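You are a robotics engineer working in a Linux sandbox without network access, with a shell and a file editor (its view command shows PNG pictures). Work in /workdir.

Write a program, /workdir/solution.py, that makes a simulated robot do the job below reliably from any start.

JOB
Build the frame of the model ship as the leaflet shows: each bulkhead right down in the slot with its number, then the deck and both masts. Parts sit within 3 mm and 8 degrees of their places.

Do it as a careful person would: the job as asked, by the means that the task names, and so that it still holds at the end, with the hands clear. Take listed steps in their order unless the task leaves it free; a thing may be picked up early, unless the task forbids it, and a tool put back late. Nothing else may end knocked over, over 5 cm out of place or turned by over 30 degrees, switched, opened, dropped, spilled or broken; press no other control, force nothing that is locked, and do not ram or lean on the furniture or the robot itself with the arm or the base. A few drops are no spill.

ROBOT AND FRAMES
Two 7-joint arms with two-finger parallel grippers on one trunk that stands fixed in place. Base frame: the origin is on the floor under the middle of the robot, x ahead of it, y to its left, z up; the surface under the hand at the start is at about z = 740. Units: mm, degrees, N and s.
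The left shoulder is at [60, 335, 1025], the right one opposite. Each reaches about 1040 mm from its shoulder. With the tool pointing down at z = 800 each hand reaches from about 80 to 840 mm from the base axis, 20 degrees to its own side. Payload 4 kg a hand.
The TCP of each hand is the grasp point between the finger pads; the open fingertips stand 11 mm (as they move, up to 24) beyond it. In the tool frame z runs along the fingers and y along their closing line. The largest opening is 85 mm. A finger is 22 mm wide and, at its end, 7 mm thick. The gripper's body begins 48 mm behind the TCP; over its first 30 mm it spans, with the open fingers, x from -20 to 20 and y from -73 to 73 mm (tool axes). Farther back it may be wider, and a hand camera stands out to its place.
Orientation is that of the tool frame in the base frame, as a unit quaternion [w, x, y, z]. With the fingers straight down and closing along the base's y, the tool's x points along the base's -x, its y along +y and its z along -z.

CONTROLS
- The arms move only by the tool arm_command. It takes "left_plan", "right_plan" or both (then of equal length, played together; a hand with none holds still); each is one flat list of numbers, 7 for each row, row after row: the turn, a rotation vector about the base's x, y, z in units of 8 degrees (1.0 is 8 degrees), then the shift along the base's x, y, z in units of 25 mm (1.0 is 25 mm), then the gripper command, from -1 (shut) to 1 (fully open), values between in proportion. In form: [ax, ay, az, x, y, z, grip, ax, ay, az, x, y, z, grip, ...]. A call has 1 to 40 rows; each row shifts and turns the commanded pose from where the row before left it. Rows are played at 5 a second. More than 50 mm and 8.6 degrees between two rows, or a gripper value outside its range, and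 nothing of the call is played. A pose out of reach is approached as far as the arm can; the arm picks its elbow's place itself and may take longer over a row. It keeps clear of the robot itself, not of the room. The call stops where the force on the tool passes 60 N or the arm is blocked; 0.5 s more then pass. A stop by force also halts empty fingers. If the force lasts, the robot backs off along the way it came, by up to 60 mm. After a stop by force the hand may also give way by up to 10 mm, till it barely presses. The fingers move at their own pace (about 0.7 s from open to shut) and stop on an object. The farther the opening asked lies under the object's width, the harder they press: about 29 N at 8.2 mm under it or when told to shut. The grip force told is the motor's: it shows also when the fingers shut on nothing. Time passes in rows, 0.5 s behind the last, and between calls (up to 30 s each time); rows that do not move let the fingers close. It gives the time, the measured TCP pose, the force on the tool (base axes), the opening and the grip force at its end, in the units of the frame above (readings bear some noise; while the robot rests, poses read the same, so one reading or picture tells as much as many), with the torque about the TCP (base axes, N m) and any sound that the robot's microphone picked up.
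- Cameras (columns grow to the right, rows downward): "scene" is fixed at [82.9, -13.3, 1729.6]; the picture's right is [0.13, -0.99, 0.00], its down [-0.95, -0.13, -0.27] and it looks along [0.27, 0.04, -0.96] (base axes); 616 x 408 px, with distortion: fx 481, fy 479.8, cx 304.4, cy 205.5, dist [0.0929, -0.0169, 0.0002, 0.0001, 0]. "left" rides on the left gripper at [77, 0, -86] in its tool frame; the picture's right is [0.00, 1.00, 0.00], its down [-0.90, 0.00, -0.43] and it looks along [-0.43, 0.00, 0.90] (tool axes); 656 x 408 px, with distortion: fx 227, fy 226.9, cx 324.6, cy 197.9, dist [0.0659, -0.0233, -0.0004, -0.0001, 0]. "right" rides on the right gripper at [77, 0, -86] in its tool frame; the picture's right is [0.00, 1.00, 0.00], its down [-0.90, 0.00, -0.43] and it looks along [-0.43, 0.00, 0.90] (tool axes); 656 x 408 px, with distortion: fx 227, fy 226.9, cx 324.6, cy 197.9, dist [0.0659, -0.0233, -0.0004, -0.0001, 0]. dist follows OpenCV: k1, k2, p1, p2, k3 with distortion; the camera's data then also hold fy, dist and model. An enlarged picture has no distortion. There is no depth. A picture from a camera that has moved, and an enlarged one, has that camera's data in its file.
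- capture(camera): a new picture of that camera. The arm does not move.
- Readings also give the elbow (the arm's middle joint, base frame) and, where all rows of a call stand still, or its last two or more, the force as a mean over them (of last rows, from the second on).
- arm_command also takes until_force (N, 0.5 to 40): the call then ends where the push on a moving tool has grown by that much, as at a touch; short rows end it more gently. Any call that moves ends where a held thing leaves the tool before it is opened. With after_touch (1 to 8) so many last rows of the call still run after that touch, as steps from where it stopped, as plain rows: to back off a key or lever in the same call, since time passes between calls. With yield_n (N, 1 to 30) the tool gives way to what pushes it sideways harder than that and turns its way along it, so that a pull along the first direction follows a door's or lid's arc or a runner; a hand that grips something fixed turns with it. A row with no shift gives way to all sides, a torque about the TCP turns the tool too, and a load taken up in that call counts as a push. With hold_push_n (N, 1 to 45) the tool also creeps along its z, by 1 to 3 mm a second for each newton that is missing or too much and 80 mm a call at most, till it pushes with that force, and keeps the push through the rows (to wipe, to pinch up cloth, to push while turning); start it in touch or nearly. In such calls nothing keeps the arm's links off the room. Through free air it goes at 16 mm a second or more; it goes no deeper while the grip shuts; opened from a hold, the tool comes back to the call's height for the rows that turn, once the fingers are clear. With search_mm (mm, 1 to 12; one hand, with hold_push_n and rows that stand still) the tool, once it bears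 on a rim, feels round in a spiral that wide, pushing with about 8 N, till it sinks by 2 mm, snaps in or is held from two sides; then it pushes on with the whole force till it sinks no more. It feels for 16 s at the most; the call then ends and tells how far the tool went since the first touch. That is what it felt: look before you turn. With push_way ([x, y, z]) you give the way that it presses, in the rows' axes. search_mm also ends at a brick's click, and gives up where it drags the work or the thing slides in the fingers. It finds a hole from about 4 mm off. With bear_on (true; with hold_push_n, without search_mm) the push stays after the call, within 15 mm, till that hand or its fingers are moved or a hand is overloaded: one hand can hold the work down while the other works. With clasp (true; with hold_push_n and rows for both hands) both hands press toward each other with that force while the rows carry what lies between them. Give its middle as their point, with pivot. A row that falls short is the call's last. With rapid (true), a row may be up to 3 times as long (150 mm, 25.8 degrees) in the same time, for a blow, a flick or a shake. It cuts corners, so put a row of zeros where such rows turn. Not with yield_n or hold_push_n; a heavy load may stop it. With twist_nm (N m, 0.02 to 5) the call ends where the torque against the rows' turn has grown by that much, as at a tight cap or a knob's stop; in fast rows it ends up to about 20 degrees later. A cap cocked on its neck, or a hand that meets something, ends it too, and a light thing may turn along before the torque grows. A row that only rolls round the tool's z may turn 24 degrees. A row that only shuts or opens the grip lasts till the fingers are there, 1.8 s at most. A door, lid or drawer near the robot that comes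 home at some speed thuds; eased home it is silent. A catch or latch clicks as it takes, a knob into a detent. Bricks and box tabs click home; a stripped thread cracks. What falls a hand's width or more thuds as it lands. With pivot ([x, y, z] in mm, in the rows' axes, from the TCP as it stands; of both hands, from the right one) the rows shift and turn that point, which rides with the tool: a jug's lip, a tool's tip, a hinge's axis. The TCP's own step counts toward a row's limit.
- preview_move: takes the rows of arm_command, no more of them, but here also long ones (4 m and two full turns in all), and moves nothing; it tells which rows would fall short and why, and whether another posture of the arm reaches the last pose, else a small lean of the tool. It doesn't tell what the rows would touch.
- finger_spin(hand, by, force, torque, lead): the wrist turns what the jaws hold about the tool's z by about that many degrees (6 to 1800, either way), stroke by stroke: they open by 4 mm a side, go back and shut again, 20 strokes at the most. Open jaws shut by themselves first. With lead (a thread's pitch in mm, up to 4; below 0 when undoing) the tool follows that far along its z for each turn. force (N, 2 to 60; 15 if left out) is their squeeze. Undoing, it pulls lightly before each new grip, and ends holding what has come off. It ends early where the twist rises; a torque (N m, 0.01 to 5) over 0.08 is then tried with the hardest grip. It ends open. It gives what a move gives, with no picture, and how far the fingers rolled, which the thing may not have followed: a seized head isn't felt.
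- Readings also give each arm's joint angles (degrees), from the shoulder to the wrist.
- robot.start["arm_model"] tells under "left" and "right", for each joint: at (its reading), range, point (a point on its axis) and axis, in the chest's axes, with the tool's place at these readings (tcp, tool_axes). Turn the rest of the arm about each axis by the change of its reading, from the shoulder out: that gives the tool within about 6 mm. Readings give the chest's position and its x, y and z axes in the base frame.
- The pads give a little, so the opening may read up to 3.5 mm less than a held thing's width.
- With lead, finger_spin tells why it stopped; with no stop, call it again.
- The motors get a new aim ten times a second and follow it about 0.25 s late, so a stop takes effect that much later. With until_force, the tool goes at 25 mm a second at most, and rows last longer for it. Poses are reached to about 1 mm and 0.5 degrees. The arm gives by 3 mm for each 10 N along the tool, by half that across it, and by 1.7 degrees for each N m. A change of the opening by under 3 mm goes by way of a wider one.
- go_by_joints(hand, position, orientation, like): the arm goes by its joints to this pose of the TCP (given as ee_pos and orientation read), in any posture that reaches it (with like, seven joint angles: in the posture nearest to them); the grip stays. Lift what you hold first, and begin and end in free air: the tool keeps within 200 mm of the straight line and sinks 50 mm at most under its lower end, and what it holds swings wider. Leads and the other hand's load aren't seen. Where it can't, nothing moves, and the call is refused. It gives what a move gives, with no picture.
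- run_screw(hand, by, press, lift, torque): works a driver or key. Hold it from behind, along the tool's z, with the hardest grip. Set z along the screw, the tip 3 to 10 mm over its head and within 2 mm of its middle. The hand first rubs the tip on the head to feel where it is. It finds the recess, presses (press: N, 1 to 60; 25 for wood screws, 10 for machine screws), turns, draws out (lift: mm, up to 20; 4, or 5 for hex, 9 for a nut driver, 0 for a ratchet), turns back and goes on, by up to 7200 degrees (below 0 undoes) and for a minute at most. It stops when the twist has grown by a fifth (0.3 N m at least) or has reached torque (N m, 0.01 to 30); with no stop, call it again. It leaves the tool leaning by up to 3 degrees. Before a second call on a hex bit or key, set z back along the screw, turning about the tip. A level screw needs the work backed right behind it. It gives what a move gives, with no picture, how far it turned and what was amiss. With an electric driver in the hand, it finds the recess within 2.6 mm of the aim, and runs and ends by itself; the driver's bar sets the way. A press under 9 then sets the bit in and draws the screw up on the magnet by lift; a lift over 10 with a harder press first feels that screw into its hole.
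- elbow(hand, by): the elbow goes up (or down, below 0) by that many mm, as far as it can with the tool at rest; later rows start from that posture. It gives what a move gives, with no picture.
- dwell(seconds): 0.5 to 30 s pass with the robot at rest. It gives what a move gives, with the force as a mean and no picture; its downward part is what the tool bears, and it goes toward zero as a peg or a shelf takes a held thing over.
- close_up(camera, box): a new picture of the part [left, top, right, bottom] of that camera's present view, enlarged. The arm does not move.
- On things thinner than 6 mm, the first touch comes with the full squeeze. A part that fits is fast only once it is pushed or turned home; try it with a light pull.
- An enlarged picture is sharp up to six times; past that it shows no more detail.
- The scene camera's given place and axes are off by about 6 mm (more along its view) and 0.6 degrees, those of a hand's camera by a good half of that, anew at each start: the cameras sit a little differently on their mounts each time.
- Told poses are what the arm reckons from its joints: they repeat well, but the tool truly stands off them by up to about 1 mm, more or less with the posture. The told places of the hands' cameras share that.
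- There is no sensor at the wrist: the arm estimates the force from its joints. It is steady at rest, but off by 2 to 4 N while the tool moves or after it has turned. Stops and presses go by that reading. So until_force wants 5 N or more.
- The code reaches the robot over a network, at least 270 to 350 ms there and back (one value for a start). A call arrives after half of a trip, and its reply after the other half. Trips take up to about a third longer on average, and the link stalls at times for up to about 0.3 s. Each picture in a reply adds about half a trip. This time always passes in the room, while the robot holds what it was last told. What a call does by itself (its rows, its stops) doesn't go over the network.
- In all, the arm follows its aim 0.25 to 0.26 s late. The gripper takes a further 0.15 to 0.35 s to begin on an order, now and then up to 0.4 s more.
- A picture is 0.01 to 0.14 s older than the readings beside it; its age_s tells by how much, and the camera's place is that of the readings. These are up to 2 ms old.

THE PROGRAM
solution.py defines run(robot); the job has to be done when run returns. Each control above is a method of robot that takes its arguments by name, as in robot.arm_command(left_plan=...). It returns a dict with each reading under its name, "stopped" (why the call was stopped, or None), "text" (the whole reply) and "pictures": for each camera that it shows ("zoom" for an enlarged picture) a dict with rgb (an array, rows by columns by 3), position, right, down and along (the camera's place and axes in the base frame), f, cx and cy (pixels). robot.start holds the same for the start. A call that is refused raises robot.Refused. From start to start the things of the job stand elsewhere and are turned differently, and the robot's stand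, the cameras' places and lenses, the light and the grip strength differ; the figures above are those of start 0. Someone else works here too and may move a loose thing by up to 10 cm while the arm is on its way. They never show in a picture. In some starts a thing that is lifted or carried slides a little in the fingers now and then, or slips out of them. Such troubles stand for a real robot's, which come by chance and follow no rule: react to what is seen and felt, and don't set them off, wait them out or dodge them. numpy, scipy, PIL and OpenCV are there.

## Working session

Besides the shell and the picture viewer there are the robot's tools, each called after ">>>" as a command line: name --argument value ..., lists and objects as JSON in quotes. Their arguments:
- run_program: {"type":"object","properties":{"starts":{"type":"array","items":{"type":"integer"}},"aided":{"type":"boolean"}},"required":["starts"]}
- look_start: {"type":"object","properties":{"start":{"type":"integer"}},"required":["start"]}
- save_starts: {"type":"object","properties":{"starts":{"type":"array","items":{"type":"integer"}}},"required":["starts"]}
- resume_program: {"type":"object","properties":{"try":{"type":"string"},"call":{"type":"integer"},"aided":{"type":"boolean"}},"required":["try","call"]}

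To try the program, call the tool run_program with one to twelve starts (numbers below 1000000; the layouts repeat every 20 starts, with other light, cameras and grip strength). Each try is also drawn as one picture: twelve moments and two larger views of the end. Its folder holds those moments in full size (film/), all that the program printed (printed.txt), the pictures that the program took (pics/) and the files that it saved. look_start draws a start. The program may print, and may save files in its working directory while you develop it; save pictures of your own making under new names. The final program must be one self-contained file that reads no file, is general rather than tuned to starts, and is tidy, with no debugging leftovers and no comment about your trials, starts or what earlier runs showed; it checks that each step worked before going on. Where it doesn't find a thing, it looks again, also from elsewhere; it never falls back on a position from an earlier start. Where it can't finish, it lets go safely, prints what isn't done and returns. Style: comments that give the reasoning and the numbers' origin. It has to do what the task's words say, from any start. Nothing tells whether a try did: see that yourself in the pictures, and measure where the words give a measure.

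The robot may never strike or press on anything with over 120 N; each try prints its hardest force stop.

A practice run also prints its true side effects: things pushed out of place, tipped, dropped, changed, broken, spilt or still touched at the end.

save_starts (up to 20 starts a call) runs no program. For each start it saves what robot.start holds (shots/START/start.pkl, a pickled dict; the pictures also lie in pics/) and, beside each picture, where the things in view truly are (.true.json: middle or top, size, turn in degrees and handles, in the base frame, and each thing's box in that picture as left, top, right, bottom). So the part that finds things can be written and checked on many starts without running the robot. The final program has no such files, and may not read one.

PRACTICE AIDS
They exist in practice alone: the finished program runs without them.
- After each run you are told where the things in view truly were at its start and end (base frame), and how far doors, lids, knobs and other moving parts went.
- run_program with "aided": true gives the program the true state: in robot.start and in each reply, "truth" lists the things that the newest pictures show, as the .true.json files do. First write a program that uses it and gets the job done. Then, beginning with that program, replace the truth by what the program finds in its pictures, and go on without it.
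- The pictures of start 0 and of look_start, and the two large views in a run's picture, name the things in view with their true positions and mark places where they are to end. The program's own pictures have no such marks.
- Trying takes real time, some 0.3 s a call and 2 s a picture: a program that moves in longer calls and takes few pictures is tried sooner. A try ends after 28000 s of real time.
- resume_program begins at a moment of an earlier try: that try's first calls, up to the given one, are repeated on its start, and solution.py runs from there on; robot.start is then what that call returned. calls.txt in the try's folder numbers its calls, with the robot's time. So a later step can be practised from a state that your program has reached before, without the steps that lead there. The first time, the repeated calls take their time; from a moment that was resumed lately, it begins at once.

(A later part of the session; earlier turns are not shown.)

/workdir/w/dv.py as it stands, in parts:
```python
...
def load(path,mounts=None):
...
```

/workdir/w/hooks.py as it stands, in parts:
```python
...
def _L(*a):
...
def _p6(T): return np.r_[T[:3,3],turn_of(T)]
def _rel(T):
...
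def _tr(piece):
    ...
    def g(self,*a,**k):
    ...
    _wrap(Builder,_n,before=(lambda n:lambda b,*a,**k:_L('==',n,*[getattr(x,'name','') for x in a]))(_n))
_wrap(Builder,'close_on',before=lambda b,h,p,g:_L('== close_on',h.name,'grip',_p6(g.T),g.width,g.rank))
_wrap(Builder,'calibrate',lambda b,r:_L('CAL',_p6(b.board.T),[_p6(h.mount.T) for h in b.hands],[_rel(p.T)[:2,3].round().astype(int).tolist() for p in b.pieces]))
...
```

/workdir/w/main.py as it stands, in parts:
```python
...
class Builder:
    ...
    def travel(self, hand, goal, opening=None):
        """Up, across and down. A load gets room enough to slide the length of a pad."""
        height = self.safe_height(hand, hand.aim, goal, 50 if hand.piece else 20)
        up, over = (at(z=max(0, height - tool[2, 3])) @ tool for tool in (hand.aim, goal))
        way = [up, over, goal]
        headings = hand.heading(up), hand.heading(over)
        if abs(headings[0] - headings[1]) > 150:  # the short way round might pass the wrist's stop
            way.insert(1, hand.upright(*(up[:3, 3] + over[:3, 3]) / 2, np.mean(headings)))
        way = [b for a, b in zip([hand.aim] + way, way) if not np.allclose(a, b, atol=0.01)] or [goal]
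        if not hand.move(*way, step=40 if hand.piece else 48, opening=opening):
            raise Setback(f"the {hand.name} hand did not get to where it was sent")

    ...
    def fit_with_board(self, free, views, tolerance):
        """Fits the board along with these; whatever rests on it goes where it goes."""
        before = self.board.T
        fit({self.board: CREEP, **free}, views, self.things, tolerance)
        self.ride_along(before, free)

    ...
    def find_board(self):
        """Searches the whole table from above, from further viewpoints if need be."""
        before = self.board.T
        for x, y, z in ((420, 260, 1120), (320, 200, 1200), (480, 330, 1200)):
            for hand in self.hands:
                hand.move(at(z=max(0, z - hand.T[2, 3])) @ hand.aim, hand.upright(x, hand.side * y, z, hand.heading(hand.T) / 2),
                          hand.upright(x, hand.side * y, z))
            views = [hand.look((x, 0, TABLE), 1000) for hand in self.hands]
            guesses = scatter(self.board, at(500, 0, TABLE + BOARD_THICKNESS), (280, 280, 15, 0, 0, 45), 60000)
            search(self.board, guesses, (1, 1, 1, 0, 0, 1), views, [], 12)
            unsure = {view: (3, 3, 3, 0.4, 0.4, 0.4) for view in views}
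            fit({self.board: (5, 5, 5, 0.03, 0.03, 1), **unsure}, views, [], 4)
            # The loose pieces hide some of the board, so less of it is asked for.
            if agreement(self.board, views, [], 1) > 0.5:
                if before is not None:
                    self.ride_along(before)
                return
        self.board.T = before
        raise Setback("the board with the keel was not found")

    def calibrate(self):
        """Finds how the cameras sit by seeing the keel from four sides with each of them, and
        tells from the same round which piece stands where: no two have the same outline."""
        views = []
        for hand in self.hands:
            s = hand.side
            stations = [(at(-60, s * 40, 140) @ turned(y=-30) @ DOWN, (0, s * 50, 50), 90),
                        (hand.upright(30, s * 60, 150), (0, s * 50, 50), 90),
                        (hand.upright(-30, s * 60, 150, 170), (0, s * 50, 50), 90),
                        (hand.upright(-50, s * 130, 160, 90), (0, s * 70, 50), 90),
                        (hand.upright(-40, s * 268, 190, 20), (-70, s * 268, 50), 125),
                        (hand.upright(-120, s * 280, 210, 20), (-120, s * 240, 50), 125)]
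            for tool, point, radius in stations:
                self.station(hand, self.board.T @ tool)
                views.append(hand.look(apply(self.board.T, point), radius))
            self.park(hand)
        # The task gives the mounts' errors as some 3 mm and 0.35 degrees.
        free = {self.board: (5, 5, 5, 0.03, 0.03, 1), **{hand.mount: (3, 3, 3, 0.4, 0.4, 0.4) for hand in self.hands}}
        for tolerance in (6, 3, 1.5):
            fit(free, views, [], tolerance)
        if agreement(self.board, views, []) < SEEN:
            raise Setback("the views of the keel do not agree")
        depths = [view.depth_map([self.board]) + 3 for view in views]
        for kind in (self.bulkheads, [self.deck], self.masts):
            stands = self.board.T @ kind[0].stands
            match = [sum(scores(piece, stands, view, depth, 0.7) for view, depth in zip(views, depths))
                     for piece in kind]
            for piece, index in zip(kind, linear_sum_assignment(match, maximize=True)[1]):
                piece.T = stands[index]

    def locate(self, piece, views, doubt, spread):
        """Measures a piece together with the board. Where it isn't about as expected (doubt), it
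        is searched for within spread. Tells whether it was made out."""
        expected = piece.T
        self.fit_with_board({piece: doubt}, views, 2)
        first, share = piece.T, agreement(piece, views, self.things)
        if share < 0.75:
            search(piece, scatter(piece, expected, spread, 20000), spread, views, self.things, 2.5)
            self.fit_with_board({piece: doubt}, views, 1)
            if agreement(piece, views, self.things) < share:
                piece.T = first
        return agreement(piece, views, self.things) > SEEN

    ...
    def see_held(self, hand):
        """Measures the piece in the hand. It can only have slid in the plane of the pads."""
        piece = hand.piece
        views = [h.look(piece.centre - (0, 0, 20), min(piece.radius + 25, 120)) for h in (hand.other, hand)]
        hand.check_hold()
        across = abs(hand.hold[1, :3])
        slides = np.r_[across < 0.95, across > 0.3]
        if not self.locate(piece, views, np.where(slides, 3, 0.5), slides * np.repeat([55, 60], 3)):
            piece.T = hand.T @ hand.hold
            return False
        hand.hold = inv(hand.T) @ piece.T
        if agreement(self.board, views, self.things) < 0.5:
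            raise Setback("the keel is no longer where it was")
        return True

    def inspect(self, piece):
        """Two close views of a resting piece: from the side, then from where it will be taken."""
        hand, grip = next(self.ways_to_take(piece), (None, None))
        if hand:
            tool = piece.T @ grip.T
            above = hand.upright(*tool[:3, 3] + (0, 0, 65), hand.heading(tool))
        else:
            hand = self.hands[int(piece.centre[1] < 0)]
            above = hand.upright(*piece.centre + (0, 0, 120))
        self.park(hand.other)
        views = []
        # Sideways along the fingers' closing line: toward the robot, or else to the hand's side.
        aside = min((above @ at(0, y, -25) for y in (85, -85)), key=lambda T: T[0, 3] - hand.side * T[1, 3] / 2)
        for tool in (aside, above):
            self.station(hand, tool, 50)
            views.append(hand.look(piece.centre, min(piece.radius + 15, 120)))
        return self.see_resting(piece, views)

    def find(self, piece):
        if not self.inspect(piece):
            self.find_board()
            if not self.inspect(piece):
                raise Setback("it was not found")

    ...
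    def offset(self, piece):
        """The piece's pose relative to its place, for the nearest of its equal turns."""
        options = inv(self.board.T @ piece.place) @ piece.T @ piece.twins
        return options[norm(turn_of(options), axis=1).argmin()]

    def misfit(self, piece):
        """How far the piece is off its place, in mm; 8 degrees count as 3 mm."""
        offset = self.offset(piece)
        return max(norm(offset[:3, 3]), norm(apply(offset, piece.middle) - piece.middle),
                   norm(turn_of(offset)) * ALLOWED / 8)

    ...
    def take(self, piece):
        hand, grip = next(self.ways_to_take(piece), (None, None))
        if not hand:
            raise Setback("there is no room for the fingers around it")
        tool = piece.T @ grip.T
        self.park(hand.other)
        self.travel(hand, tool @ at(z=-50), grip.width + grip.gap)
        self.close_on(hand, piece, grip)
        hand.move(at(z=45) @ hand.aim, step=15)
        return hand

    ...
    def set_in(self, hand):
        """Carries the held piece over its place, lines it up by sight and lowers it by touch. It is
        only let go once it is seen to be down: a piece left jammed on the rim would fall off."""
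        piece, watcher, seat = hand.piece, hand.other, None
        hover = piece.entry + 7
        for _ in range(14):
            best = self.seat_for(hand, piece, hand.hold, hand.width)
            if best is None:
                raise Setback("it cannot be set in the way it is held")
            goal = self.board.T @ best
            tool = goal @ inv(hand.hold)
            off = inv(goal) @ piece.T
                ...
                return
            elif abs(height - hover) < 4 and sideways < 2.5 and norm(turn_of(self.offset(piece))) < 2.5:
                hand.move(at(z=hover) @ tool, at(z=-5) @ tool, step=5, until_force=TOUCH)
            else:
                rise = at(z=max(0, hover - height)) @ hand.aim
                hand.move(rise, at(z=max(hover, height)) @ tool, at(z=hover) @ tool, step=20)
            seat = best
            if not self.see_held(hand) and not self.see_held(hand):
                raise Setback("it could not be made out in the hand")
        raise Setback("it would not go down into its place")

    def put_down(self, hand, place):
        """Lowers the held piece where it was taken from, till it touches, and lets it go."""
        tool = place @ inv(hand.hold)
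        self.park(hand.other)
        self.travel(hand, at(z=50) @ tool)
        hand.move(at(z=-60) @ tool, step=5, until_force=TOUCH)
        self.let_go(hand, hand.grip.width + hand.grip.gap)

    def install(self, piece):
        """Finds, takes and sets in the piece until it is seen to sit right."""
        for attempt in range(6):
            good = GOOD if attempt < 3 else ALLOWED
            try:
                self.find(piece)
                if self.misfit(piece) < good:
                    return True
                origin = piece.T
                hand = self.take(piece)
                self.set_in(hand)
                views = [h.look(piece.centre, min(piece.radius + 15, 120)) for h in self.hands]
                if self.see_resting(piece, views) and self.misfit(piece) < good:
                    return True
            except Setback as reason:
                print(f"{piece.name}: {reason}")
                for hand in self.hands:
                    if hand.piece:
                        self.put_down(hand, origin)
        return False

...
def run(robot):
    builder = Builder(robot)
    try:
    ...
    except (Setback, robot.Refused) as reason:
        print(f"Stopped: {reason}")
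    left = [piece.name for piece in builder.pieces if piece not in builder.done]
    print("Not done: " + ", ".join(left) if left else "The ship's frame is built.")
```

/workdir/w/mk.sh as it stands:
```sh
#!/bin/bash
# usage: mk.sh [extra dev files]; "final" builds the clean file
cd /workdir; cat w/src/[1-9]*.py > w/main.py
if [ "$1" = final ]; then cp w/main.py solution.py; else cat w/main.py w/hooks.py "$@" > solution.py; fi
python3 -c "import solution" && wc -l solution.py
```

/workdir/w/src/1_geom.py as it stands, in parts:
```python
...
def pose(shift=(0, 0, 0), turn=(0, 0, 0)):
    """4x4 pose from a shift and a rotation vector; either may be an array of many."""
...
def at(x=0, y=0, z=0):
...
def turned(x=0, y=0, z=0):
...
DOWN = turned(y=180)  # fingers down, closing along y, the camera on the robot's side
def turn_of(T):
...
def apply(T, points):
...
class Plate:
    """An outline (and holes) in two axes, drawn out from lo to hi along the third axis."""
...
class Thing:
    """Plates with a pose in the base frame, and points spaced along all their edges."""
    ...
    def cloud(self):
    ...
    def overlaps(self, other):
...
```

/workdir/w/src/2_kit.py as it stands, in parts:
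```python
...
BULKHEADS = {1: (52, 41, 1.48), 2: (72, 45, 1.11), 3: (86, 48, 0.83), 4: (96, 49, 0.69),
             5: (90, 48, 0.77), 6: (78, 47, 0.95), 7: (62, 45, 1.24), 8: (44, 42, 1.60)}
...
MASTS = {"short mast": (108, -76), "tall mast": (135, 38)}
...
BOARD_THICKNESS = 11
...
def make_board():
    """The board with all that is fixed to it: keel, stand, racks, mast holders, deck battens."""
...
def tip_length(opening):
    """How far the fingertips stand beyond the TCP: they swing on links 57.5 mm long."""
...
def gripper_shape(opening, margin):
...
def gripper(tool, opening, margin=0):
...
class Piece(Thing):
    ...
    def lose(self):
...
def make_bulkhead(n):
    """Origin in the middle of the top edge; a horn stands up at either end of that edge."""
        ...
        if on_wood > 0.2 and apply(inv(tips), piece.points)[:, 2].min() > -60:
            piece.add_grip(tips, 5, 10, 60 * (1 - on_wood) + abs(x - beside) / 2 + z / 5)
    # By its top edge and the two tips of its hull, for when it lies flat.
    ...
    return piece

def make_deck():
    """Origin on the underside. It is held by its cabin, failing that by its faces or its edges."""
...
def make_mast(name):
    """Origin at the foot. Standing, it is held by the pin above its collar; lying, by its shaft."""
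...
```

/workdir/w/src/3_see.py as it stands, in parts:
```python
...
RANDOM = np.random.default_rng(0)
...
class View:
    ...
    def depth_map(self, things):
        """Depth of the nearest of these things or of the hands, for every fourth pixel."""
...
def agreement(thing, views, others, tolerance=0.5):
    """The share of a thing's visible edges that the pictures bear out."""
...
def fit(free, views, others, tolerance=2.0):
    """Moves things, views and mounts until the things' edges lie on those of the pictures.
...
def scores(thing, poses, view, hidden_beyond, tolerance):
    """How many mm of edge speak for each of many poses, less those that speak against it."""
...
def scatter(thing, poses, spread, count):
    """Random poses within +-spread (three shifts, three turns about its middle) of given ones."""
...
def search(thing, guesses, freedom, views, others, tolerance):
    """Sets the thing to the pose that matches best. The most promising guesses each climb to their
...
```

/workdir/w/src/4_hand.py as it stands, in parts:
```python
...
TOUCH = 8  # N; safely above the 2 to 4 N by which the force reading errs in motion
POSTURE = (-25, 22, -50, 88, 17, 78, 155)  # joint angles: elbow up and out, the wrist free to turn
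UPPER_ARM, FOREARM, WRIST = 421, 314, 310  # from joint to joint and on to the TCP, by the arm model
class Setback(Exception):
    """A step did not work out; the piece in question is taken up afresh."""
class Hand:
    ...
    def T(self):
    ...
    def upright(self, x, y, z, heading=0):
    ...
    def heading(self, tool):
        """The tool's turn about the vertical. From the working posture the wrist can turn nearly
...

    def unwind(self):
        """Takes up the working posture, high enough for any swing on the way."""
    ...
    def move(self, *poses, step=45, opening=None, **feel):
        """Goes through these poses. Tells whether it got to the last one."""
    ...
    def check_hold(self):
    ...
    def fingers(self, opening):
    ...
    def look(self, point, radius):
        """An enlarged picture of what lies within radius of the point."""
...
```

```bash
cd /workdir; cat > w/src/5_job.py <<'E'
# ---------------------------------------------------------------------------------------------
# The job
# ---------------------------------------------------------------------------------------------

TABLE = 740  # rough height of the surface; the pictures then give the true one
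SEEN = 0.62  # share of edges borne out: about 0.8 for a right pose, under 0.5 for a wrong one
ALLOWED = 3  # mm, and in proportion 8 degrees: the job's tolerance
GOOD = 1.8   # mm; a piece that seems farther off than this is set again
CREEP = (1, 1, 0.3, 0.03, 0.03, 0.2)  # the board lies loose on the table and may shift a little


class Builder:
    def __init__(self, robot):
        readings = dict(robot.start)
        self.robot = robot
        self.hands = left, right = [Hand(robot, name, readings) for name in ("left", "right")]
        left.other, right.other = right, left
        self.board = make_board()
        # The table, and the room behind the board, where the leaflet stands leaning back.
        floor = -BOARD_THICKNESS
        section = [(-900, -99), (-900, floor), (72, floor), (206, 255), (900, 255), (900, -99)]
        self.room = Thing("room", [Plate("y", -900, 900, section)], 1000)
        self.bulkheads = [make_bulkhead(n) for n in BULKHEADS]
        self.deck, self.masts = make_deck(), [make_mast(name) for name in MASTS]
        self.pieces = [*self.bulkheads, self.deck, *self.masts]
        self.done = set()

    @property
    def things(self):
        return [thing for thing in (self.board, *self.pieces) if thing.T is not None]

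    @property
    def resting(self):
        return [thing for thing in self.things if thing not in [hand.piece for hand in self.hands]]

    @property
    def holder(self):
        return next((hand for hand in self.hands if hand.piece), None)

    def nearer_hand(self, point):
        return self.hands[int(point[1] < 0)]

    # ----- Moving about -----

    def is_free(self, shape, piece=None):
        """Whether the shape keeps clear of everything but the piece."""
        obstacles = (*self.resting, self.room.placed(self.board.T))
        return not any(shape.overlaps(thing) for thing in obstacles if thing is not piece)

    def safe_height(self, hand, tools, gap):
        """The TCP's height at which hand and load, going through these poses, pass by gap over
        all that stands within some 30 mm of them. The ground is mapped in cells of 10 mm."""
        def cells(points):
            return tuple(np.clip(points[:, :2] // 10 + 100, 0, 199).astype(int).T)

        relief = np.full((200, 200), self.board.T[2, 3])
        for thing in self.resting:
            np.maximum.at(relief, cells(thing.cloud), thing.cloud[:, 2])
        relief = cv2.dilate(relief, np.ones((7, 7)))
        shape = gripper_shape(round(hand.width), 0).points
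        if hand.piece:
            shape = np.vstack([shape, apply(inv(hand.grip.T), hand.piece.points)])
        heights = []
        for a, b in zip(tools, tools[1:]):
            for share in np.linspace(0, 1, 25):
                tool = pose(share * (b - a)[:3, 3]) @ a @ pose(turn=share * turn_of(inv(a) @ b))
                points = apply(tool, shape)
                heights.append(tool[2, 3] + (relief[cells(points)] - points[:, 2]).max())
        return max(heights) + gap

    def route(self, hand, goal):
        """Up, across and down. A load gets room enough to slide the length of a pad."""
        across = [hand.aim, goal]
        headings = hand.heading(np.array(across))
        if np.ptp(headings) > 120:  # the short way round might pass the wrist's stop
            across.insert(1, hand.upright(*(hand.aim + goal)[:3, 3] / 2, headings.mean()))
        height = self.safe_height(hand, across, 50 if hand.piece else 20)
        way = [hand.aim] + [at(z=max(0, height - tool[2, 3])) @ tool for tool in across] + [goal]
        return [b for a, b in zip(way, way[1:]) if not np.allclose(a, b, atol=0.01)] or [goal]

    def travel(self, hand, goal, opening=None):
        for _ in range(2):
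            if hand.move(*self.route(hand, goal), step=40 if hand.piece else 48, opening=opening):
                return
            if hand.touching or hand.readings["stopped"]:
                break
        raise Setback(f"the {hand.name} hand did not get to where it was sent")

    def station(self, hand, tool, opening=None):
        """Takes an empty hand to a place to look from: higher where things stand in the way, and
        nearer where that is out of reach."""
        tool = at(z=max(0, self.safe_height(hand, [tool, tool], 25) - tool[2, 3])) @ tool
        arm = apply(tool, (0, 0, -WRIST)) - hand.shoulder
        room = np.sqrt((UPPER_ARM + FOREARM - 30) ** 2 - arm[2] ** 2) / norm(arm[:2])
        self.travel(hand, at(*arm[:2] * min(room - 1, 0)) @ tool, opening)

    def park(self, hand):
        rest = self.board.T @ hand.upright(-20, hand.side * 290, 220, 45)
        if norm(rest[:3, 3] - hand.T[:3, 3]) > 10:
            self.travel(hand, rest)
        if hand.is_wound_up():
            hand.unwind()
            self.travel(hand, rest)

    # ----- Finding things -----

    def fit_with_board(self, free, views, tolerance):
        """Fits the board along with these; whatever rests on it goes where it goes."""
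        before = self.board.T
        fit({self.board: CREEP, **free}, views, self.things, tolerance)
        self.ride_along(before, free)

    def ride_along(self, before, but=()):
        for thing in self.resting:
            if thing is not self.board and thing not in but:
                thing.T = self.board.T @ inv(before) @ thing.T

    def find_board(self):
        """Searches the whole table from above, from further viewpoints if need be."""
        before = self.board.T
        for hand in self.hands:
            hand.unwind()
        for x, y, z in ((420, 260, 1120), (320, 200, 1200), (480, 330, 1200)):
            for hand in self.hands:
                hand.move(hand.upright(x, hand.side * y, z), opening=0 if hand.piece else 85)
            views = [hand.look((x, 0, TABLE), 1000) for hand in self.hands]
            middle = at(500, 0, TABLE + BOARD_THICKNESS)
            guesses = scatter(self.board, middle, (280, 280, 15, 0, 0, 45), 60000)
            search(self.board, guesses, (1, 1, 1, 0, 0, 1), views, [], 12)
            unsure = {view: (3, 3, 3, 0.4, 0.4, 0.4) for view in views}
            fit({self.board: (5, 5, 5, 0.03, 0.03, 1), **unsure}, views, [], 4)
            # The loose pieces hide some of the board, so less of it is asked for.
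            if agreement(self.board, views, [], 1) > 0.5:
                if before is not None:
                    self.ride_along(before)
                return
        self.board.T = before
        raise Setback("the board with the keel was not found")

    def board_stands(self, views):
        """Whether the pictures show the board where it was. If not, it is found anew."""
        if agreement(self.board, views, self.things) > 0.5:
            return True
        self.find_board()
        return False

    def calibrate(self):
        """Finds how the cameras sit by seeing the keel from four sides with each of them, and
        tells from the same round which piece stands where: no two have the same outline."""
        views = []
        for hand in self.hands:
            s = hand.side
            stations = [(at(-60, s * 40, 140) @ turned(y=-30) @ DOWN, (0, s * 50, 50), 90),
                        (hand.upright(30, s * 60, 150), (0, s * 50, 50), 90),
                        (hand.upright(-30, s * 60, 150, 170), (0, s * 50, 50), 90),
                        (hand.upright(-50, s * 130, 160, 90), (0, s * 70, 50), 90),
                        (hand.upright(-40, s * 268, 190, 20), (-70, s * 268, 50), 125),
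                        (hand.upright(-120, s * 280, 210, 20), (-120, s * 240, 50), 125)]
            for tool, point, radius in stations:
                self.station(hand, self.board.T @ tool)
                views.append(hand.look(apply(self.board.T, point), radius))
            self.park(hand)
        # The task gives the mounts' errors as some 3 mm and 0.35 degrees.
        free = {hand.mount: (3, 3, 3, 0.4, 0.4, 0.4) for hand in self.hands}
        for tolerance in (6, 3, 1.5):
            fit({self.board: (5, 5, 5, 0.03, 0.03, 1), **free}, views, [], tolerance)
        if agreement(self.board, views, []) < SEEN:
            raise Setback("the views of the keel do not agree")
        depths = [view.depth_map([self.board]) + 3 for view in views]
        for kind in (self.bulkheads, [self.deck], self.masts):
            stands = self.board.T @ kind[0].stands
            match = [sum(scores(piece, stands, view, depth, 0.7) for view, depth in zip(views, depths))
                     for piece in kind]
            for piece, index in zip(kind, linear_sum_assignment(match, maximize=True)[1]):
                piece.T = stands[index]

    def locate(self, piece, views, doubt, spread):
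        """Measures a piece together with the board. Where it isn't about as expected (doubt), it
        is searched for within spread. Tells whether it was made out."""
        expected = piece.T
        self.fit_with_board({piece: doubt}, views, 2)
        first, share = piece.T, agreement(piece, views, self.things)
        if share < 0.75:
            search(piece, scatter(piece, expected, spread, 20000), spread, views, self.things, 2.5)
            self.fit_with_board({piece: doubt}, views, 1)
            if agreement(piece, views, self.things) < share:
                piece.T = first
        if agreement(piece, views, self.things) < SEEN:
            piece.T = expected
            return False
        if piece in self.masts:
            # A mast's turn about its own axis can't be seen, so its x is laid along the keel's x
            # or, when it is far from upright, downward.
            wanted = self.board.T[:3, 0] if piece.T[2, 2] > 0.9 else np.array([0, 0, -1])
            x, y, _ = wanted @ piece.T[:3, :3]
            piece.T = piece.T @ turned(z=np.degrees(np.arctan2(y, x)))
        return True

    def see_resting(self, piece, views):
        return self.locate(piece, views, (2,) * 6, (10, 10, 10, 8, 8, 8))

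    def see_held(self, hand):
        """Measures the piece in the hand. It can only have slid in the plane of the pads."""
        piece = hand.piece
        for margin in (25, 60):
            views = [h.look(piece.centre - (0, 0, 20), min(piece.radius, 95) + margin) for h in (hand.other, hand)]
            hand.check_hold()
            across = abs(hand.grip.T[:3, 1])
            slides = np.r_[across < 0.95, across > 0.3]
            if self.locate(piece, views, np.where(slides, 3, 0.5), np.where(slides, 55, 3)):
                hand.grip.T = inv(piece.T) @ hand.T
                return views
        raise Setback("it could not be made out in the hand")

    def inspect(self, piece):
        """Two close views of a resting piece: from the side, then from where it will be taken."""
        hand, grip = self.way_to_take(piece)
        if hand:
            tool = piece.T @ grip.T
            above = hand.upright(*tool[:3, 3] + (0, 0, 65), hand.heading(tool))
        else:
            hand = self.nearer_hand(piece.centre)
            above = hand.upright(*piece.centre + (0, 0, 100))
        self.park(hand.other)
        views = []
        # Sideways along the fingers' closing line: toward the robot, or else to the hand's side.
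        aside = min((above @ at(0, y, -25) for y in (85, -85)), key=lambda T: T[0, 3] - hand.side * T[1, 3] / 2)
        for tool in (aside, above):
            self.station(hand, tool, 60)
            views.append(hand.look(piece.centre, min(piece.radius + 15, 120)))
        seen = self.see_resting(piece, views)
        return self.board_stands(views) and seen

    def look_round(self, spot):
        """Views of a spot from four sides, from high enough to pass over anything of the kit."""
        hand = self.nearer_hand(spot)
        self.park(hand.other)
        s, views = hand.side, []
        for tool in (hand.upright(0, s * 130, 190), at(-70, 0, 190) @ turned(y=-25) @ DOWN,
                     hand.upright(0, -s * 110, 190), hand.upright(0, 0, 190, 170)):
            self.station(hand, at(*spot) @ tool, 85)
            views.append(hand.look(spot + (0, 0, 20), 135))
        return views

    def pick_out(self, piece, spot, views):
        raise NotImplementedError

    def hunt(self, piece):
        """Searches around where the piece was last seen, then all over the board and beside it."""
        piece.lose()
        last = np.r_[piece.last_seen[:2], self.board.T[2, 3]]
        spots = apply(self.board.T, list(itertools.product((-160, 20), range(-400, 401, 160), [0])))
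        for spot in [last, *sorted(spots, key=lambda spot: norm(spot - last))]:
            if self.pick_out(piece, spot, self.look_round(spot)) and self.inspect(piece):
                return
            piece.T = None
        raise Setback("it was not found")

    def find(self, piece):
        if piece.T is None or not (self.inspect(piece) or self.inspect(piece)):
            self.hunt(piece)

    # ----- Choosing grips -----

    def offset(self, piece):
        """The piece's pose relative to its place, for the nearest of its equal turns."""
        options = inv(self.board.T @ piece.place) @ piece.T @ piece.twins
        return options[norm(turn_of(options), axis=1).argmin()]

    def misfit(self, piece):
        """How far the piece is off its place, in mm; 8 degrees count as 3 mm."""
        offset = self.offset(piece)
        return max(norm(offset[:3, 3]), norm(apply(offset, piece.middle) - piece.middle),
                   norm(turn_of(offset)) * ALLOWED / 8)

    def seat_for(self, hand, piece, grip):
        """The handiest tool pose that has the piece in its place with this grip, or None."""
        tools = self.board.T @ piece.place @ piece.twins @ grip.T
        strain = hand.strain(tools)
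        if hand.piece:  # no turning to and fro between two that are about as good
            strain += norm(turn_of(inv(hand.aim) @ tools), axis=1) / 20
        for tool in tools[np.argsort(strain)[:np.isfinite(strain).sum()]]:
            if all(self.is_free(gripper(tool, width), piece) for width in (grip.width, grip.opening)):
                return tool
        return None

    def ways_to_pass(self, hand, piece, held, passes):
        """Grips by which the other hand can take the piece over and, with so many more changes of
        hand, set it in; each with the piece's pose for it, in which both hands lean alike."""
        tools = np.array([grip.T for grip in piece.grips])
        both, between = tools[:, :3, 2] + held.T[:3, 2], tools[:, :3, 2] - held.T[:3, 2]
        options = []
        # The tools stand between 55 and 125 degrees apart.
        for i in np.flatnonzero(abs(tools[:, :3, 2] @ held.T[:3, 2]) < 0.58):
            turn = Rotation.align_vectors([(0, 0, -1), (0, hand.side, 0)], [both[i], between[i]])[0]
            place = (self.board.T[0, 3] - 100, 0, self.board.T[2, 3] + 140 + piece.radius)
            meeting = pose(place, np.degrees(turn.as_rotvec())) @ pose(-piece.middle)
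            strain = hand.strain(meeting @ held.T) + hand.other.strain(meeting @ tools[i])
            if strain < np.inf:
                options.append((strain / 2 + self.seat_strain(hand.other, piece, piece.grips[i]), i, meeting))
        for _, i, meeting in sorted(options):
            grip = piece.grips[i]
            pairs = [(gripper(a.T, a.width), gripper(b.T @ at(z=-back), b.opening, 2))
                     for back in (0, 15, 30) for a, b in ((held, grip), (grip, held))]
            if not any(a.overlaps(b) for a, b in pairs) and self.leads_home(hand.other, piece, grip, passes):
                yield grip, meeting

    def seat_strain(self, hand, piece, grip):
        return grip.rank + min(hand.strain(self.board.T @ piece.place @ piece.twins @ grip.T).min(), 150)

    def leads_home(self, hand, piece, grip, passes):
        """Whether the piece, held so, can be set in after that many changes of hand."""
        if passes:
            return any(self.ways_to_pass(hand, piece, grip, passes - 1))
        return self.seat_for(hand, piece, grip) is not None

    def way_to_take(self, piece):
        """The handiest hand and grip for which there is room, with the fewest changes of hand."""
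        @functools.lru_cache(None)
        def has_room(grip):
            tool = piece.T @ grip.T
            return self.is_free(gripper(tool, grip.width), piece) and all(
                self.is_free(gripper(tool @ at(z=-back), grip.opening, 1), piece) for back in (0, 25, 50))

        tools = piece.T @ np.array([grip.T for grip in piece.grips])
        options = [(strain + self.seat_strain(hand, piece, grip), hand, grip) for hand in self.hands
                   for strain, grip in zip(hand.strain(tools), piece.grips) if strain < np.inf]
        options.sort(key=lambda option: option[0])
        for passes, most in enumerate((None, 12, 4)):  # planning ahead is slow, so only for the best
            for _, hand, grip in itertools.islice((o for o in options if has_room(o[2])), most):
                tool = piece.T @ grip.T
                if self.leads_home(hand, piece, grip, passes):
                    return hand, grip
        return None, None

    # ----- Taking and setting in -----

    def take(self, piece):
        hand, grip = self.way_to_take(piece)
        if not hand:
            raise Setback("there is no room for the fingers around it")
        self.park(hand.other)
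        self.travel(hand, piece.T @ grip.T @ at(z=-50), grip.opening)
        self.close_on(hand, piece, grip)
        hand.move(at(z=45) @ hand.aim, step=15)

    def close_on(self, hand, piece, grip):
        tool = piece.T @ grip.T
        hand.move(tool, step=5, until_force=TOUCH)
        arrived = norm(hand.T[:3, 3] - tool[:3, 3]) < 4
        if arrived:
            hand.fingers(0)
        if not arrived or abs(hand.width - grip.width) > min(3.5, grip.width / 2):
            grip.rank += 20  # so that another one is tried next
            self.let_go(hand, grip)
            raise Setback("the fingers did not get hold of it")
        hand.piece, hand.grip = piece, copy.copy(grip)

    def let_go(self, hand, grip):
        hand.piece = None
        hand.fingers(grip.opening)
        hand.move(hand.aim @ at(z=-50), step=20)

    def hand_over(self, hand):
        """Passes the piece to the other hand, which takes it by a better grip."""
        piece, taker = hand.piece, hand.other
        for _ in range(3):
            ways = itertools.chain(*(self.ways_to_pass(hand, piece, hand.grip, passes) for passes in (0, 1)))
            grip, meeting = next(ways, (None, None))
            if not grip:
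                break
            self.park(taker)
            self.travel(hand, meeting @ hand.grip.T)
            self.travel(taker, meeting @ grip.T @ at(z=-100), grip.opening)
            self.see_held(hand)
            off = inv(meeting) @ piece.T @ piece.twins
            twin = norm(turn_of(off), axis=1).argmin()
            if norm(apply(off[twin], piece.points) - piece.points, axis=1).mean() < 4:
                piece.T = piece.T @ piece.twins[twin]
                taker.move(piece.T @ grip.T @ at(z=-55), step=20)
                self.close_on(taker, piece, grip)
                self.let_go(hand, hand.grip)
                hand.move(hand.aim @ at(z=-50))
                return
        raise Setback("the other hand cannot take it over")

    def watch(self, hand, tool, heights):
        """Brings the other hand to where it sees piece and keel and is in the way of neither."""
        piece, watcher = hand.piece, hand.other
        swept = [shape for z in heights for shape in (
            gripper(at(z=z) @ tool, hand.grip.opening), piece.placed(at(z=z) @ tool @ inv(hand.grip.T)))]
        for x, y in ((-20, 150), (-110, 150), (-20, 220), (-110, 260)):
            place = at(x, piece.place[1, 3] + watcher.side * y, 150)
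            station = self.board.T @ place @ turned(x=-30 * watcher.side) @ DOWN
            if not any(gripper(station @ at(z=20), 10, 20).overlaps(shape) for shape in swept):
                break
        self.station(watcher, station, 10)

    def set_in(self, hand):
        """Carries the held piece over its place, lines it up by sight and lowers it by touch. It is
        only let go once it is seen to be down: a piece left jammed on the rim would fall off.
        Returns False, still holding it, where this grip won't do."""
        piece, placed = hand.piece, False
        hover = piece.entry + 9
        for _ in range(12):
            tool = self.seat_for(hand, piece, hand.grip)
            off = self.offset(piece)
            height, sideways, tilt = off[2, 3], norm(off[:2, 3]), norm(turn_of(off))
            if placed and self.misfit(piece) < ALLOWED:
                self.let_go(hand, hand.grip)
                return True
            if tool is None:
                break
            if not placed or norm(turn_of(inv(tool) @ hand.aim)) > 15:
                self.park(hand.other)
                self.travel(hand, at(z=hover + 50) @ tool)
                self.watch(hand, tool, range(0, hover + 60, 10))
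            elif abs(height - hover) < 4 and sideways < 2.5 and tilt < 2.5:
                hand.move(at(z=hover) @ tool, at(z=-5) @ tool, step=5, until_force=TOUCH)
            else:
                rise = at(z=max(0, hover - height)) @ hand.aim
                hand.move(rise, at(z=max(hover, height)) @ tool, at(z=hover) @ tool, step=20)
            placed = self.board_stands(self.see_held(hand))
        return False

    def bring_home(self):
        for attempt in range(5):
            try:
                if self.set_in(self.holder):
                    return
                self.hand_over(self.holder)
            except Setback:
                if not self.holder or attempt > 1:
                    raise
        raise Setback("it would not go down into its place")

    def put_down(self, hand, place):
        """Lowers the held piece where it was taken from, till it touches, and lets it go."""
        tool = place @ inv(hand.grip.T)
        if hand.strain(tool) > 60:
            tool = hand.upright(*place[:3, 3] + (0, 0, 40))
        self.park(hand.other)
        self.station(hand, tool)
        hand.move(at(z=-150) @ hand.aim, step=5, until_force=TOUCH)
        self.let_go(hand, hand.grip)

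    def install(self, piece):
        """Finds, takes and sets in the piece until it is seen to sit right."""
        for attempt in range(4):
            good = GOOD if attempt < 2 else ALLOWED
            try:
                self.find(piece)
                if self.misfit(piece) < good:
                    return True
                origin = piece.T
                self.take(piece)
                self.bring_home()
                views = [hand.look(piece.centre, min(piece.radius + 15, 120)) for hand in self.hands]
                if self.see_resting(piece, views) and self.misfit(piece) < good:
                    return True
            except Setback as reason:
                print(f"{piece.name}: {reason}")
                if self.holder:
                    self.put_down(self.holder, origin)
        return False

    def build(self):
        self.find_board()
        self.calibrate()
        for stage in (self.bulkheads, [self.deck], self.masts):
            for piece in stage * 2:
                if piece not in self.done and self.install(piece):
                    self.done.add(piece)
            if not self.done.issuperset(stage):
                break
        for hand in self.hands:
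            self.park(hand)


def run(robot):
    builder = Builder(robot)
    try:
        builder.build()
    except (Setback, robot.Refused) as reason:
        print(f"Stopped: {reason}")
    left = [piece.name for piece in builder.pieces if piece not in builder.done]
    print("Not done: " + ", ".join(left) if left else "The ship's frame is built.")
E
python3 - <<'E'
def sub(path, old, new):
    s=open(path).read(); assert s.count(old)==1,(path,old,s.count(old)); open(path,'w').write(s.replace(old,new))
sub('/workdir/w/src/4_hand.py','''    def unwind(self):''','''    def is_wound_up(self):
        """Whether the arm has strayed from the working posture, as it may after leaning far."""
        return abs(np.subtract(self.readings[self.name + "_joint angles"], POSTURE))[:6].max() > 50

    def unwind(self):''')
E
cat w/t12.py | head -40
```

```text
from dv import *
class R: start=pickle.load(open('/workdir/shots/1/start.pkl','rb'))
b=Builder(R); b.board.T=at(493,0,751)
for p,k in zip(b.pieces,[1,7,4,2,6,0,3,5,0,1,0]): p.T=b.board.T@p.stands[k]
for p in b.pieces:
    t=time.time(); h,g=next(b.ways_to_take(p)); s=b.seat_for(h,p,inv(g.T),g.width)
    print(p.name,len(p.points),h.name,(inv(b.board.T)@p.T@g.T)[:3,3],h.heading(p.T@g.T).round(),(s@g.T)[:3,3],h.heading(s@g.T).round(),round(time.time()-t,2)); p.T=b.board.T@s
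```

```bash
cd /workdir; cat > w/t12.py <<'E'
from dv import *
np.set_printoptions(precision=0)
class R: start=pickle.load(open('/workdir/shots/1/start.pkl','rb'))
t=time.time(); b=Builder(R); print(time.time()-t,[len(p.grips) for p in b.pieces])
def reset(B):
    b.board.T=B
    for p,k in zip(b.pieces,[1,7,4,2,6,0,3,5,0,1,0]): p.T=b.board.T@p.stands[k]
def gs(g): return f"{apply(g.T,(0,0,tip_length(g.width)))} z{g.T[:3,2]*10} w{g.width} r{g.rank:.0f}"
for B in (at(493,0,751),at(543,100,751)):
    reset(B)
    for p in b.pieces:
        t=time.time(); h,g=b.way_to_take(p); s=b.seat_for(h,p,g)
        print(p.name,h.name,gs(g),h.heading(p.T@g.T).round(),None if s is None else ((inv(B)@s)[:3,3],h.heading(s).round()),round(time.time()-t,2)); p.T=b.board.T@p.place
B=at(493,0,751)
for i,yaw,k in [(0,0,0),(1,100,0),(3,200,0),(7,300,0),(2,45,0),(9,10,0),(10,130,0),(10,250,0),(8,10,1)]:
    reset(B); p=b.pieces[i]
    if i>=8:
        for q in b.pieces[:i]: q.T=B@q.place
    p.T=B@pose((-140,0,0) if i>=8 else (-80,-175,0),(0,0,yaw))@p.lying[k]
    t=time.time(); h,g=b.way_to_take(p)
    if not h: print(p.name,yaw,'none',time.time()-t); continue
    print(p.name,yaw,h.name,gs(g),h.heading(p.T@g.T).round(),round(time.time()-t,2))
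    while b.seat_for(h,p,g) is None:
        g2,m=next(itertools.chain(*(b.ways_to_pass(h,p,g,n) for n in (0,1))))
        print('    pass',gs(g2),h.heading(m@g.T).round(),h.other.heading(m@g2.T).round(),(m@g2.T)[:3,2]*10); h,g=h.other,g2
    s=b.seat_for(h,p,g); print('    seat',h.heading(s).round(),s[:3,2]*10)
E
python3 w/t12.py
```

```text
0.32569074630737305 [504, 640, 700, 712, 708, 664, 596, 468, 32, 312, 312]
bulkhead 1 left [ 17.   0. -22.] z[  0.   0. -10.] w5 r28 90.0 (array([ 17., 133.,  80.]), np.float64(0.0)) 0.08
bulkhead 2 right [-19.   0. -22.] z[ -0.   0. -10.] w5 r22 90.0 (array([19., 95., 80.]), np.float64(0.0)) 0.07
bulkhead 3 right [-19.   0. -32.] z[ -0.   0. -10.] w5 r7 90.0 (array([19., 57., 70.]), np.float64(0.0)) 0.05
bulkhead 4 left [ 19.   0. -32.] z[  0.   0. -10.] w5 r7 90.0 (array([19., 19., 70.]), np.float64(0.0)) 0.04
bulkhead 5 right [-19.   0. -32.] z[ -0.   0. -10.] w5 r7 90.0 (array([ 19., -19.,  70.]), np.float64(0.0)) 0.04
bulkhead 6 left [ 19.   0. -32.] z[  0.   0. -10.] w5 r7 90.0 (array([ 19., -57.,  70.]), np.float64(0.0)) 0.05
bulkhead 7 left [ 19.   0. -32.] z[  0.   0. -10.] w5 r12 90.0 (array([ 19., -95.,  70.]), np.float64(0.0)) 0.04
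bulkhead 8 right [-17.   0. -22.] z[ -0.   0. -10.] w5 r33 90.0 (array([  17., -133.,   80.]), np.float64(0.0)) 0.06
deck right [  0. -16.   5.] z[  0.   0. -10.] w49.7 r0 0.0 (array([  0., -16., 104.]), np.float64(0.0)) 0.04
short mast right [ 0.  0. 90.] z[  0.   0. -10.] w7.7 r0 0.0 (array([  0., -76., 164.]), np.float64(0.0)) 0.06
tall mast left [  0.   0. 117.] z[  0.   0. -10.] w7.7 r0 0.0 (array([  0.,  38., 191.]), np.float64(0.0)) 0.03
bulkhead 1 left [ 17.   0. -22.] z[  0.   0. -10.] w5 r28 90.0 (array([ 17., 133.,  80.]), np.float64(0.0)) 0.05
bulkhead 2 left [ 19.   0. -22.] z[ -3.   0. -10.] w5 r17 90.0 (array([25., 95., 80.]), np.float64(0.0)) 0.06
bulkhead 3 left [ 19.   0. -32.] z[  0.   0. -10.] w5 r7 90.0 (array([19., 57., 70.]), np.float64(0.0)) 0.05
bulkhead 4 left [ 19.   0. -32.] z[  0.   0. -10.] w5 r7 90.0 (array([19., 19., 70.]), np.float64(0.0)) 0.04
bulkhead 5 right [-19.   0. -32.] z[ -0.   0. -10.] w5 r7 90.0 (array([ 19., -19.,  70.]), np.float64(0.0)) 0.04
bulkhead 6 left [ 19.   0. -32.] z[  0.   0. -10.] w5 r7 90.0 (array([ 19., -57.,  70.]), np.float64(0.0)) 0.04
bulkhead 7 left [ 19.   0. -32.] z[  0.   0. -10.] w5 r12 90.0 (array([ 19., -95.,  70.]), np.float64(0.0)) 0.04
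bulkhead 8 right [-17.   0. -22.] z[ -0.   0. -10.] w5 r33 90.0 (array([  17., -133.,   80.]), np.float64(0.0)) 0.06
deck left [  0. -16.   5.] z[  0.   0. -10.] w49.7 r0 0.0 (array([  0., -16., 104.]), np.float64(0.0)) 0.02
short mast right [ 0.  0. 90.] z[  0.   0. -10.] w7.7 r0 0.0 (array([  0., -76., 164.]), np.float64(0.0)) 0.03
tall mast left [  0.   0. 117.] z[  0.   0. -10.] w7.7 r0 0.0 (array([  0.,  38., 191.]), np.float64(0.0)) 0.03
bulkhead 1 0 right [  6.  -2. -20.] z[ -0. -10.   0.] w41 r24 0.0 0.38
    pass [-17.   0. -22.] z[  3.  -0. -10.] w5 r31 165.0 -0.0 [-0. -7. -7.]
    seat -0.0 [ -3.   0. -10.]
bulkhead 2 100 right [  6.  -2. -22.] z[ -0. -10.   0.] w45 r34 80.0 0.29
    pass [-19.   0. -32.] z[  3.  -0. -10.] w5 r10 -15.0 -0.0 [-0. -7. -7.]
    seat -0.0 [ -3.   0. -10.]
bulkhead 4 200 none 0.048065900802612305
bulkhead 8 300 none 0.01881265640258789
bulkhead 3 45 none 0.06782841682434082
short mast 10 left [ 5. -0. 50.] z[10. -0. -0.] w7.7 r40 10.0 0.22
    pass [ 0.  0. 90.] z[  0.   0. -10.] w7.7 r0 270.0 0.0 [ 0.  7. -7.]
    seat 0.0 [  0.  -0. -10.]
tall mast 130 left [ 1. -0. 77.] z[ 7. -0. -7.] w7.7 r24 130.0 0.03
    seat 0.0 [ 7. -0. -7.]
tall mast 250 right [-3.  0. 30.] z[ 7. -0. -7.] w7.7 r40 110.0 0.27
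    pass [-1.  1. 77.] z[-4.  6. -7.] w7.7 r14 231.0 51.0 [ 0. -6. -8.]
    seat 30.0 [-6. -4. -7.]
deck 10 right [  0. -57.   5.] z[ 0.  0. 10.] w69.8 r60 80.0 0.23
    pass [-17.  57.   2.] z[10.  0.  0.] w3 r40 -0.0 0.0 [-0. -7. -7.]
    pass [  0. -16.   5.] z[  0.   0. -10.] w49.7 r0 180.0 90.0 [ 0.  7. -7.]
    seat 0.0 [  0.   0. -10.]
```

```bash
cd /workdir; sed -i 's|abs(x - beside) / 2 + z / 5)|abs(x - beside) / 2 + z * 0.7 + 16)|' w/src/2_kit.py; python3 w/t12.py | head -9
cat > w/drop.py <<'E'


# ===================== DEV: deliberate drops =====================
import os as _os
_rng=np.random.default_rng(); _dropped=set()
_P={'b':0.6,'d':0.4,'s':0.5,'t':0.5}
_close=Builder.close_on
def _close_drop(b,hand,piece,grip):
    _close(b,hand,piece,grip)
    if piece.name in _dropped: return
    _dropped.add(piece.name)
    if _rng.random()>_P[piece.name[0]]: return
    tool=b.seat_for(hand,piece,hand.grip)
    if tool is None: return
    a0=hand.aim; up=at(z=45)@a0; r1=hand.rows([up],15,8.3); hand.aim=up
    r2=hand.rows(b.route(hand,at(z=piece.entry+59)@tool),40,8.3); hand.aim=a0
    rows=np.vstack([r1,r2,np.zeros((3,7))]); rows[:,6]=-1
    k=_rng.integers(0,len(rows)-3); rows[k:,6]=(grip.width+6)/42.5-1; rows=rows[:k+3]
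    hand.readings.update(b.robot.arm_command(**{hand.name+'_plan':rows.ravel().tolist()})); hand.aim=hand.T
    _L('DROP',piece.name,'row',k,'of',len(r1)+len(r2),_rel(hand.T)[:3,3])
    piece.T=hand.T@inv(hand.grip.T)
    hand.move(at(z=50)@hand.aim,opening=grip.width+6); hand.fingers(0)
Builder.close_on=_close_drop
E
cat > w/truthpick.py <<'E'


def _tc(piece,T):
    for t in T or []:
        if t['name']==piece.name or (t['name']=='bulkhead' and piece.name[:4]=='bulk' and BULKHEADS[int(piece.name[-1])][0] in t['size'][1:2]): return t
def _pick(b,piece,spot,views):
    t=_tc(piece,b.hands[0].readings.get('truth'))
    if not t: _L('PICK',piece.name,'no truth',[v.id for v in views]); return False
    c=np.array(t['centre'],float)
    if norm(c[:2]-spot[:2])>140: _L('PICK far',piece.name,apply(inv(b.board.T),c)); return False
    G=pose(c+RANDOM.uniform(-2,2,(30000,3)),np.degrees(Rotation.random(30000).as_rotvec()))@pose(-piece.middle)
    search(piece,G,(1,)*6,views,b.things,2.5)
    b.fit_with_board({piece:(2,)*6},views,1.5)
    _L('PICK',piece.name,[v.id for v in views],'spot',spot,'at',apply(inv(b.board.T),c),'agr',round(agreement(piece,views,b.things),2),'ny',round(piece.T[2,1],2),'nz',round(piece.T[2,2],2),_tr(piece))
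    _pk.dump(dict(name=piece.name,ids=[v.id for v in views],spot=spot,T=piece.T,truth=t),open(f'hunt{views[0].id:03d}.pkl','wb'))
    return True
Builder.pick_out=_pick
E
python3 - <<'E'
s=open('/workdir/w/hooks.py').read()
s=s.replace("_L('== close_on',h.name,'grip',_p6(g.T),g.width,g.rank)","_L('== close_on',h.name,'tips',apply(g.T,(0,0,tip_length(g.width))),'z',g.T[:3,2],g.width,round(g.rank))")
open('/workdir/w/hooks.py','w').write(s)
E
w/mk.sh w/drop.py w/truthpick.py; df -h /workdir | tail -1; du -sh runs/009_start7
```

```text
0.3337414264678955 [504, 640, 700, 712, 708, 664, 596, 468, 32, 312, 312]
bulkhead 1 left [ 17.   0. -22.] z[  0.   0. -10.] w5 r33 90.0 (array([ 17., 133.,  80.]), np.float64(0.0)) 0.1
bulkhead 2 right [-19.   0. -22.] z[ -0.   0. -10.] w5 r27 90.0 (array([19., 95., 80.]), np.float64(0.0)) 0.08
bulkhead 3 right [-19.   0. -32.] z[ -0.   0. -10.] w5 r7 90.0 (array([19., 57., 70.]), np.float64(0.0)) 0.05
bulkhead 4 left [ 19.   0. -32.] z[  0.   0. -10.] w5 r7 90.0 (array([19., 19., 70.]), np.float64(0.0)) 0.04
bulkhead 5 right [-19.   0. -32.] z[ -0.   0. -10.] w5 r7 90.0 (array([ 19., -19.,  70.]), np.float64(0.0)) 0.04
bulkhead 6 left [ 19.   0. -32.] z[  0.   0. -10.] w5 r7 90.0 (array([ 19., -57.,  70.]), np.float64(0.0)) 0.05
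bulkhead 7 left [ 19.   0. -32.] z[  0.   0. -10.] w5 r12 90.0 (array([ 19., -95.,  70.]), np.float64(0.0)) 0.04
bulkhead 8 right [-17.   0. -22.] z[ -0.   0. -10.] w5 r38 90.0 (array([  17., -133.,   80.]), np.float64(0.0)) 0.07
1310 solution.py
/dev/vda        252G  2.6G   79G   4% /
101M	runs/009_start7
```

```bash
cd /workdir; cat > w/t13.py <<'E'
exec(open('/workdir/w/t12.py').read().split('for B in')[0])
reset(at(493,0,751))
for i in range(8):
    p=b.pieces[i]; h=b.nearer_hand(p.centre)
    for g in p.grips:
        tp=apply(g.T,(0,0,tip_length(g.width)))
        if i in(0,1,7) and g.T[2,2]<-.99 and abs(tp[2]+32)<1 and 16<abs(tp[0])<20 and h.heading(p.T@g.T)<100:
            hit=lambda s:[t.name for t in (*b.resting,b.room.placed(b.board.T)) if t is not p and s.overlaps(t)]
            print(p.name,gs(g),hit(gripper(p.T@g.T,15,1)),[(h.heading(S).round(),hit(gripper(S,5)),hit(gripper(S,15))) for S in b.board.T@p.place@p.twins@g.T])
    p.T=b.board.T@p.place
E
python3 w/t13.py
```

```text
0.3252246379852295 [504, 640, 700, 712, 708, 664, 596, 468, 32, 312, 312]
bulkhead 1 [ 17.   0. -32.] z[  0.   0. -10.] w5 r20 [] [(np.float64(0.0), [], ['board']), (np.float64(180.0), [], ['board'])]
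bulkhead 1 [-17.   0. -32.] z[ -0.   0. -10.] w5 r30 [] [(np.float64(0.0), [], ['board']), (np.float64(180.0), [], ['board'])]
bulkhead 2 [ 19.   0. -32.] z[  0.   0. -10.] w5 r18 [] [(np.float64(180.0), [], ['bulkhead 1']), (np.float64(0.0), [], ['bulkhead 1'])]
bulkhead 2 [-19.   0. -32.] z[ -0.   0. -10.] w5 r8 [] [(np.float64(180.0), [], ['bulkhead 1']), (np.float64(0.0), [], ['bulkhead 1'])]
bulkhead 8 [ 17.   0. -32.] z[  0.   0. -10.] w5 r38 [] [(np.float64(180.0), [], ['bulkhead 7']), (np.float64(0.0), [], ['bulkhead 7'])]
bulkhead 8 [-17.   0. -32.] z[ -0.   0. -10.] w5 r28 [] [(np.float64(180.0), [], ['bulkhead 7']), (np.float64(0.0), [], ['bulkhead 7'])]
```

```bash
cd /workdir; cat > w/ed.py <<'E'
G='/workdir/w/src/1_geom.py'; K='/workdir/w/src/2_kit.py'; S='/workdir/w/src/3_see.py'; H='/workdir/w/src/4_hand.py'; J='/workdir/w/src/5_job.py'
def sub(path, old, new):
    s=open(path).read(); assert s.count(old)==1,(path,old,s.count(old)); open(path,'w').write(s.replace(old,new))
def between(path, a, b, new):
    s=open(path).read(); assert s.count(a)==1,(a,s.count(a)); i=s.index(a); j=s.index(b,i+1); open(path,'w').write(s[:i]+new+s[j:])
E
cd w; python3 - <<'E'
from ed import *
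sub(J,"if all(self.is_free(gripper(tool, width), piece) for width in (grip.width, grip.opening)):","if self.is_free(gripper(tool, grip.width), piece):")
E
cd ..; python3 w/t12.py | head -12 | cut -c1-100; w/mk.sh w/drop.py w/truthpick.py
```

```text
0.3403170108795166 [504, 640, 700, 712, 708, 664, 596, 468, 32, 312, 312]
bulkhead 1 left [ 17.   0. -32.] z[  0.   0. -10.] w5 r20 90.0 (array([ 17., 133.,  70.]), np.float6
bulkhead 2 right [-19.   0. -32.] z[ -0.   0. -10.] w5 r8 90.0 (array([19., 95., 70.]), np.float64(0
bulkhead 3 right [-19.   0. -32.] z[ -0.   0. -10.] w5 r7 90.0 (array([19., 57., 70.]), np.float64(0
bulkhead 4 left [ 19.   0. -32.] z[  0.   0. -10.] w5 r7 90.0 (array([19., 19., 70.]), np.float64(0.
bulkhead 5 right [-19.   0. -32.] z[ -0.   0. -10.] w5 r7 90.0 (array([ 19., -19.,  70.]), np.float6
bulkhead 6 left [ 19.   0. -32.] z[  0.   0. -10.] w5 r7 90.0 (array([ 19., -57.,  70.]), np.float64
bulkhead 7 left [ 19.   0. -32.] z[  0.   0. -10.] w5 r12 90.0 (array([ 19., -95.,  70.]), np.float6
bulkhead 8 right [-17.   0. -32.] z[ -0.   0. -10.] w5 r28 90.0 (array([  17., -133.,   70.]), np.fl
deck right [  0. -16.   5.] z[  0.   0. -10.] w49.7 r0 0.0 (array([  0., -16., 104.]), np.float64(0.
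short mast right [ 0.  0. 90.] z[  0.   0. -10.] w7.7 r0 0.0 (array([  0., -76., 164.]), np.float64(
tall mast left [  0.   0. 117.] z[  0.   0. -10.] w7.7 r0 0.0 (array([  0.,  38., 191.]), np.float64
1310 solution.py
```

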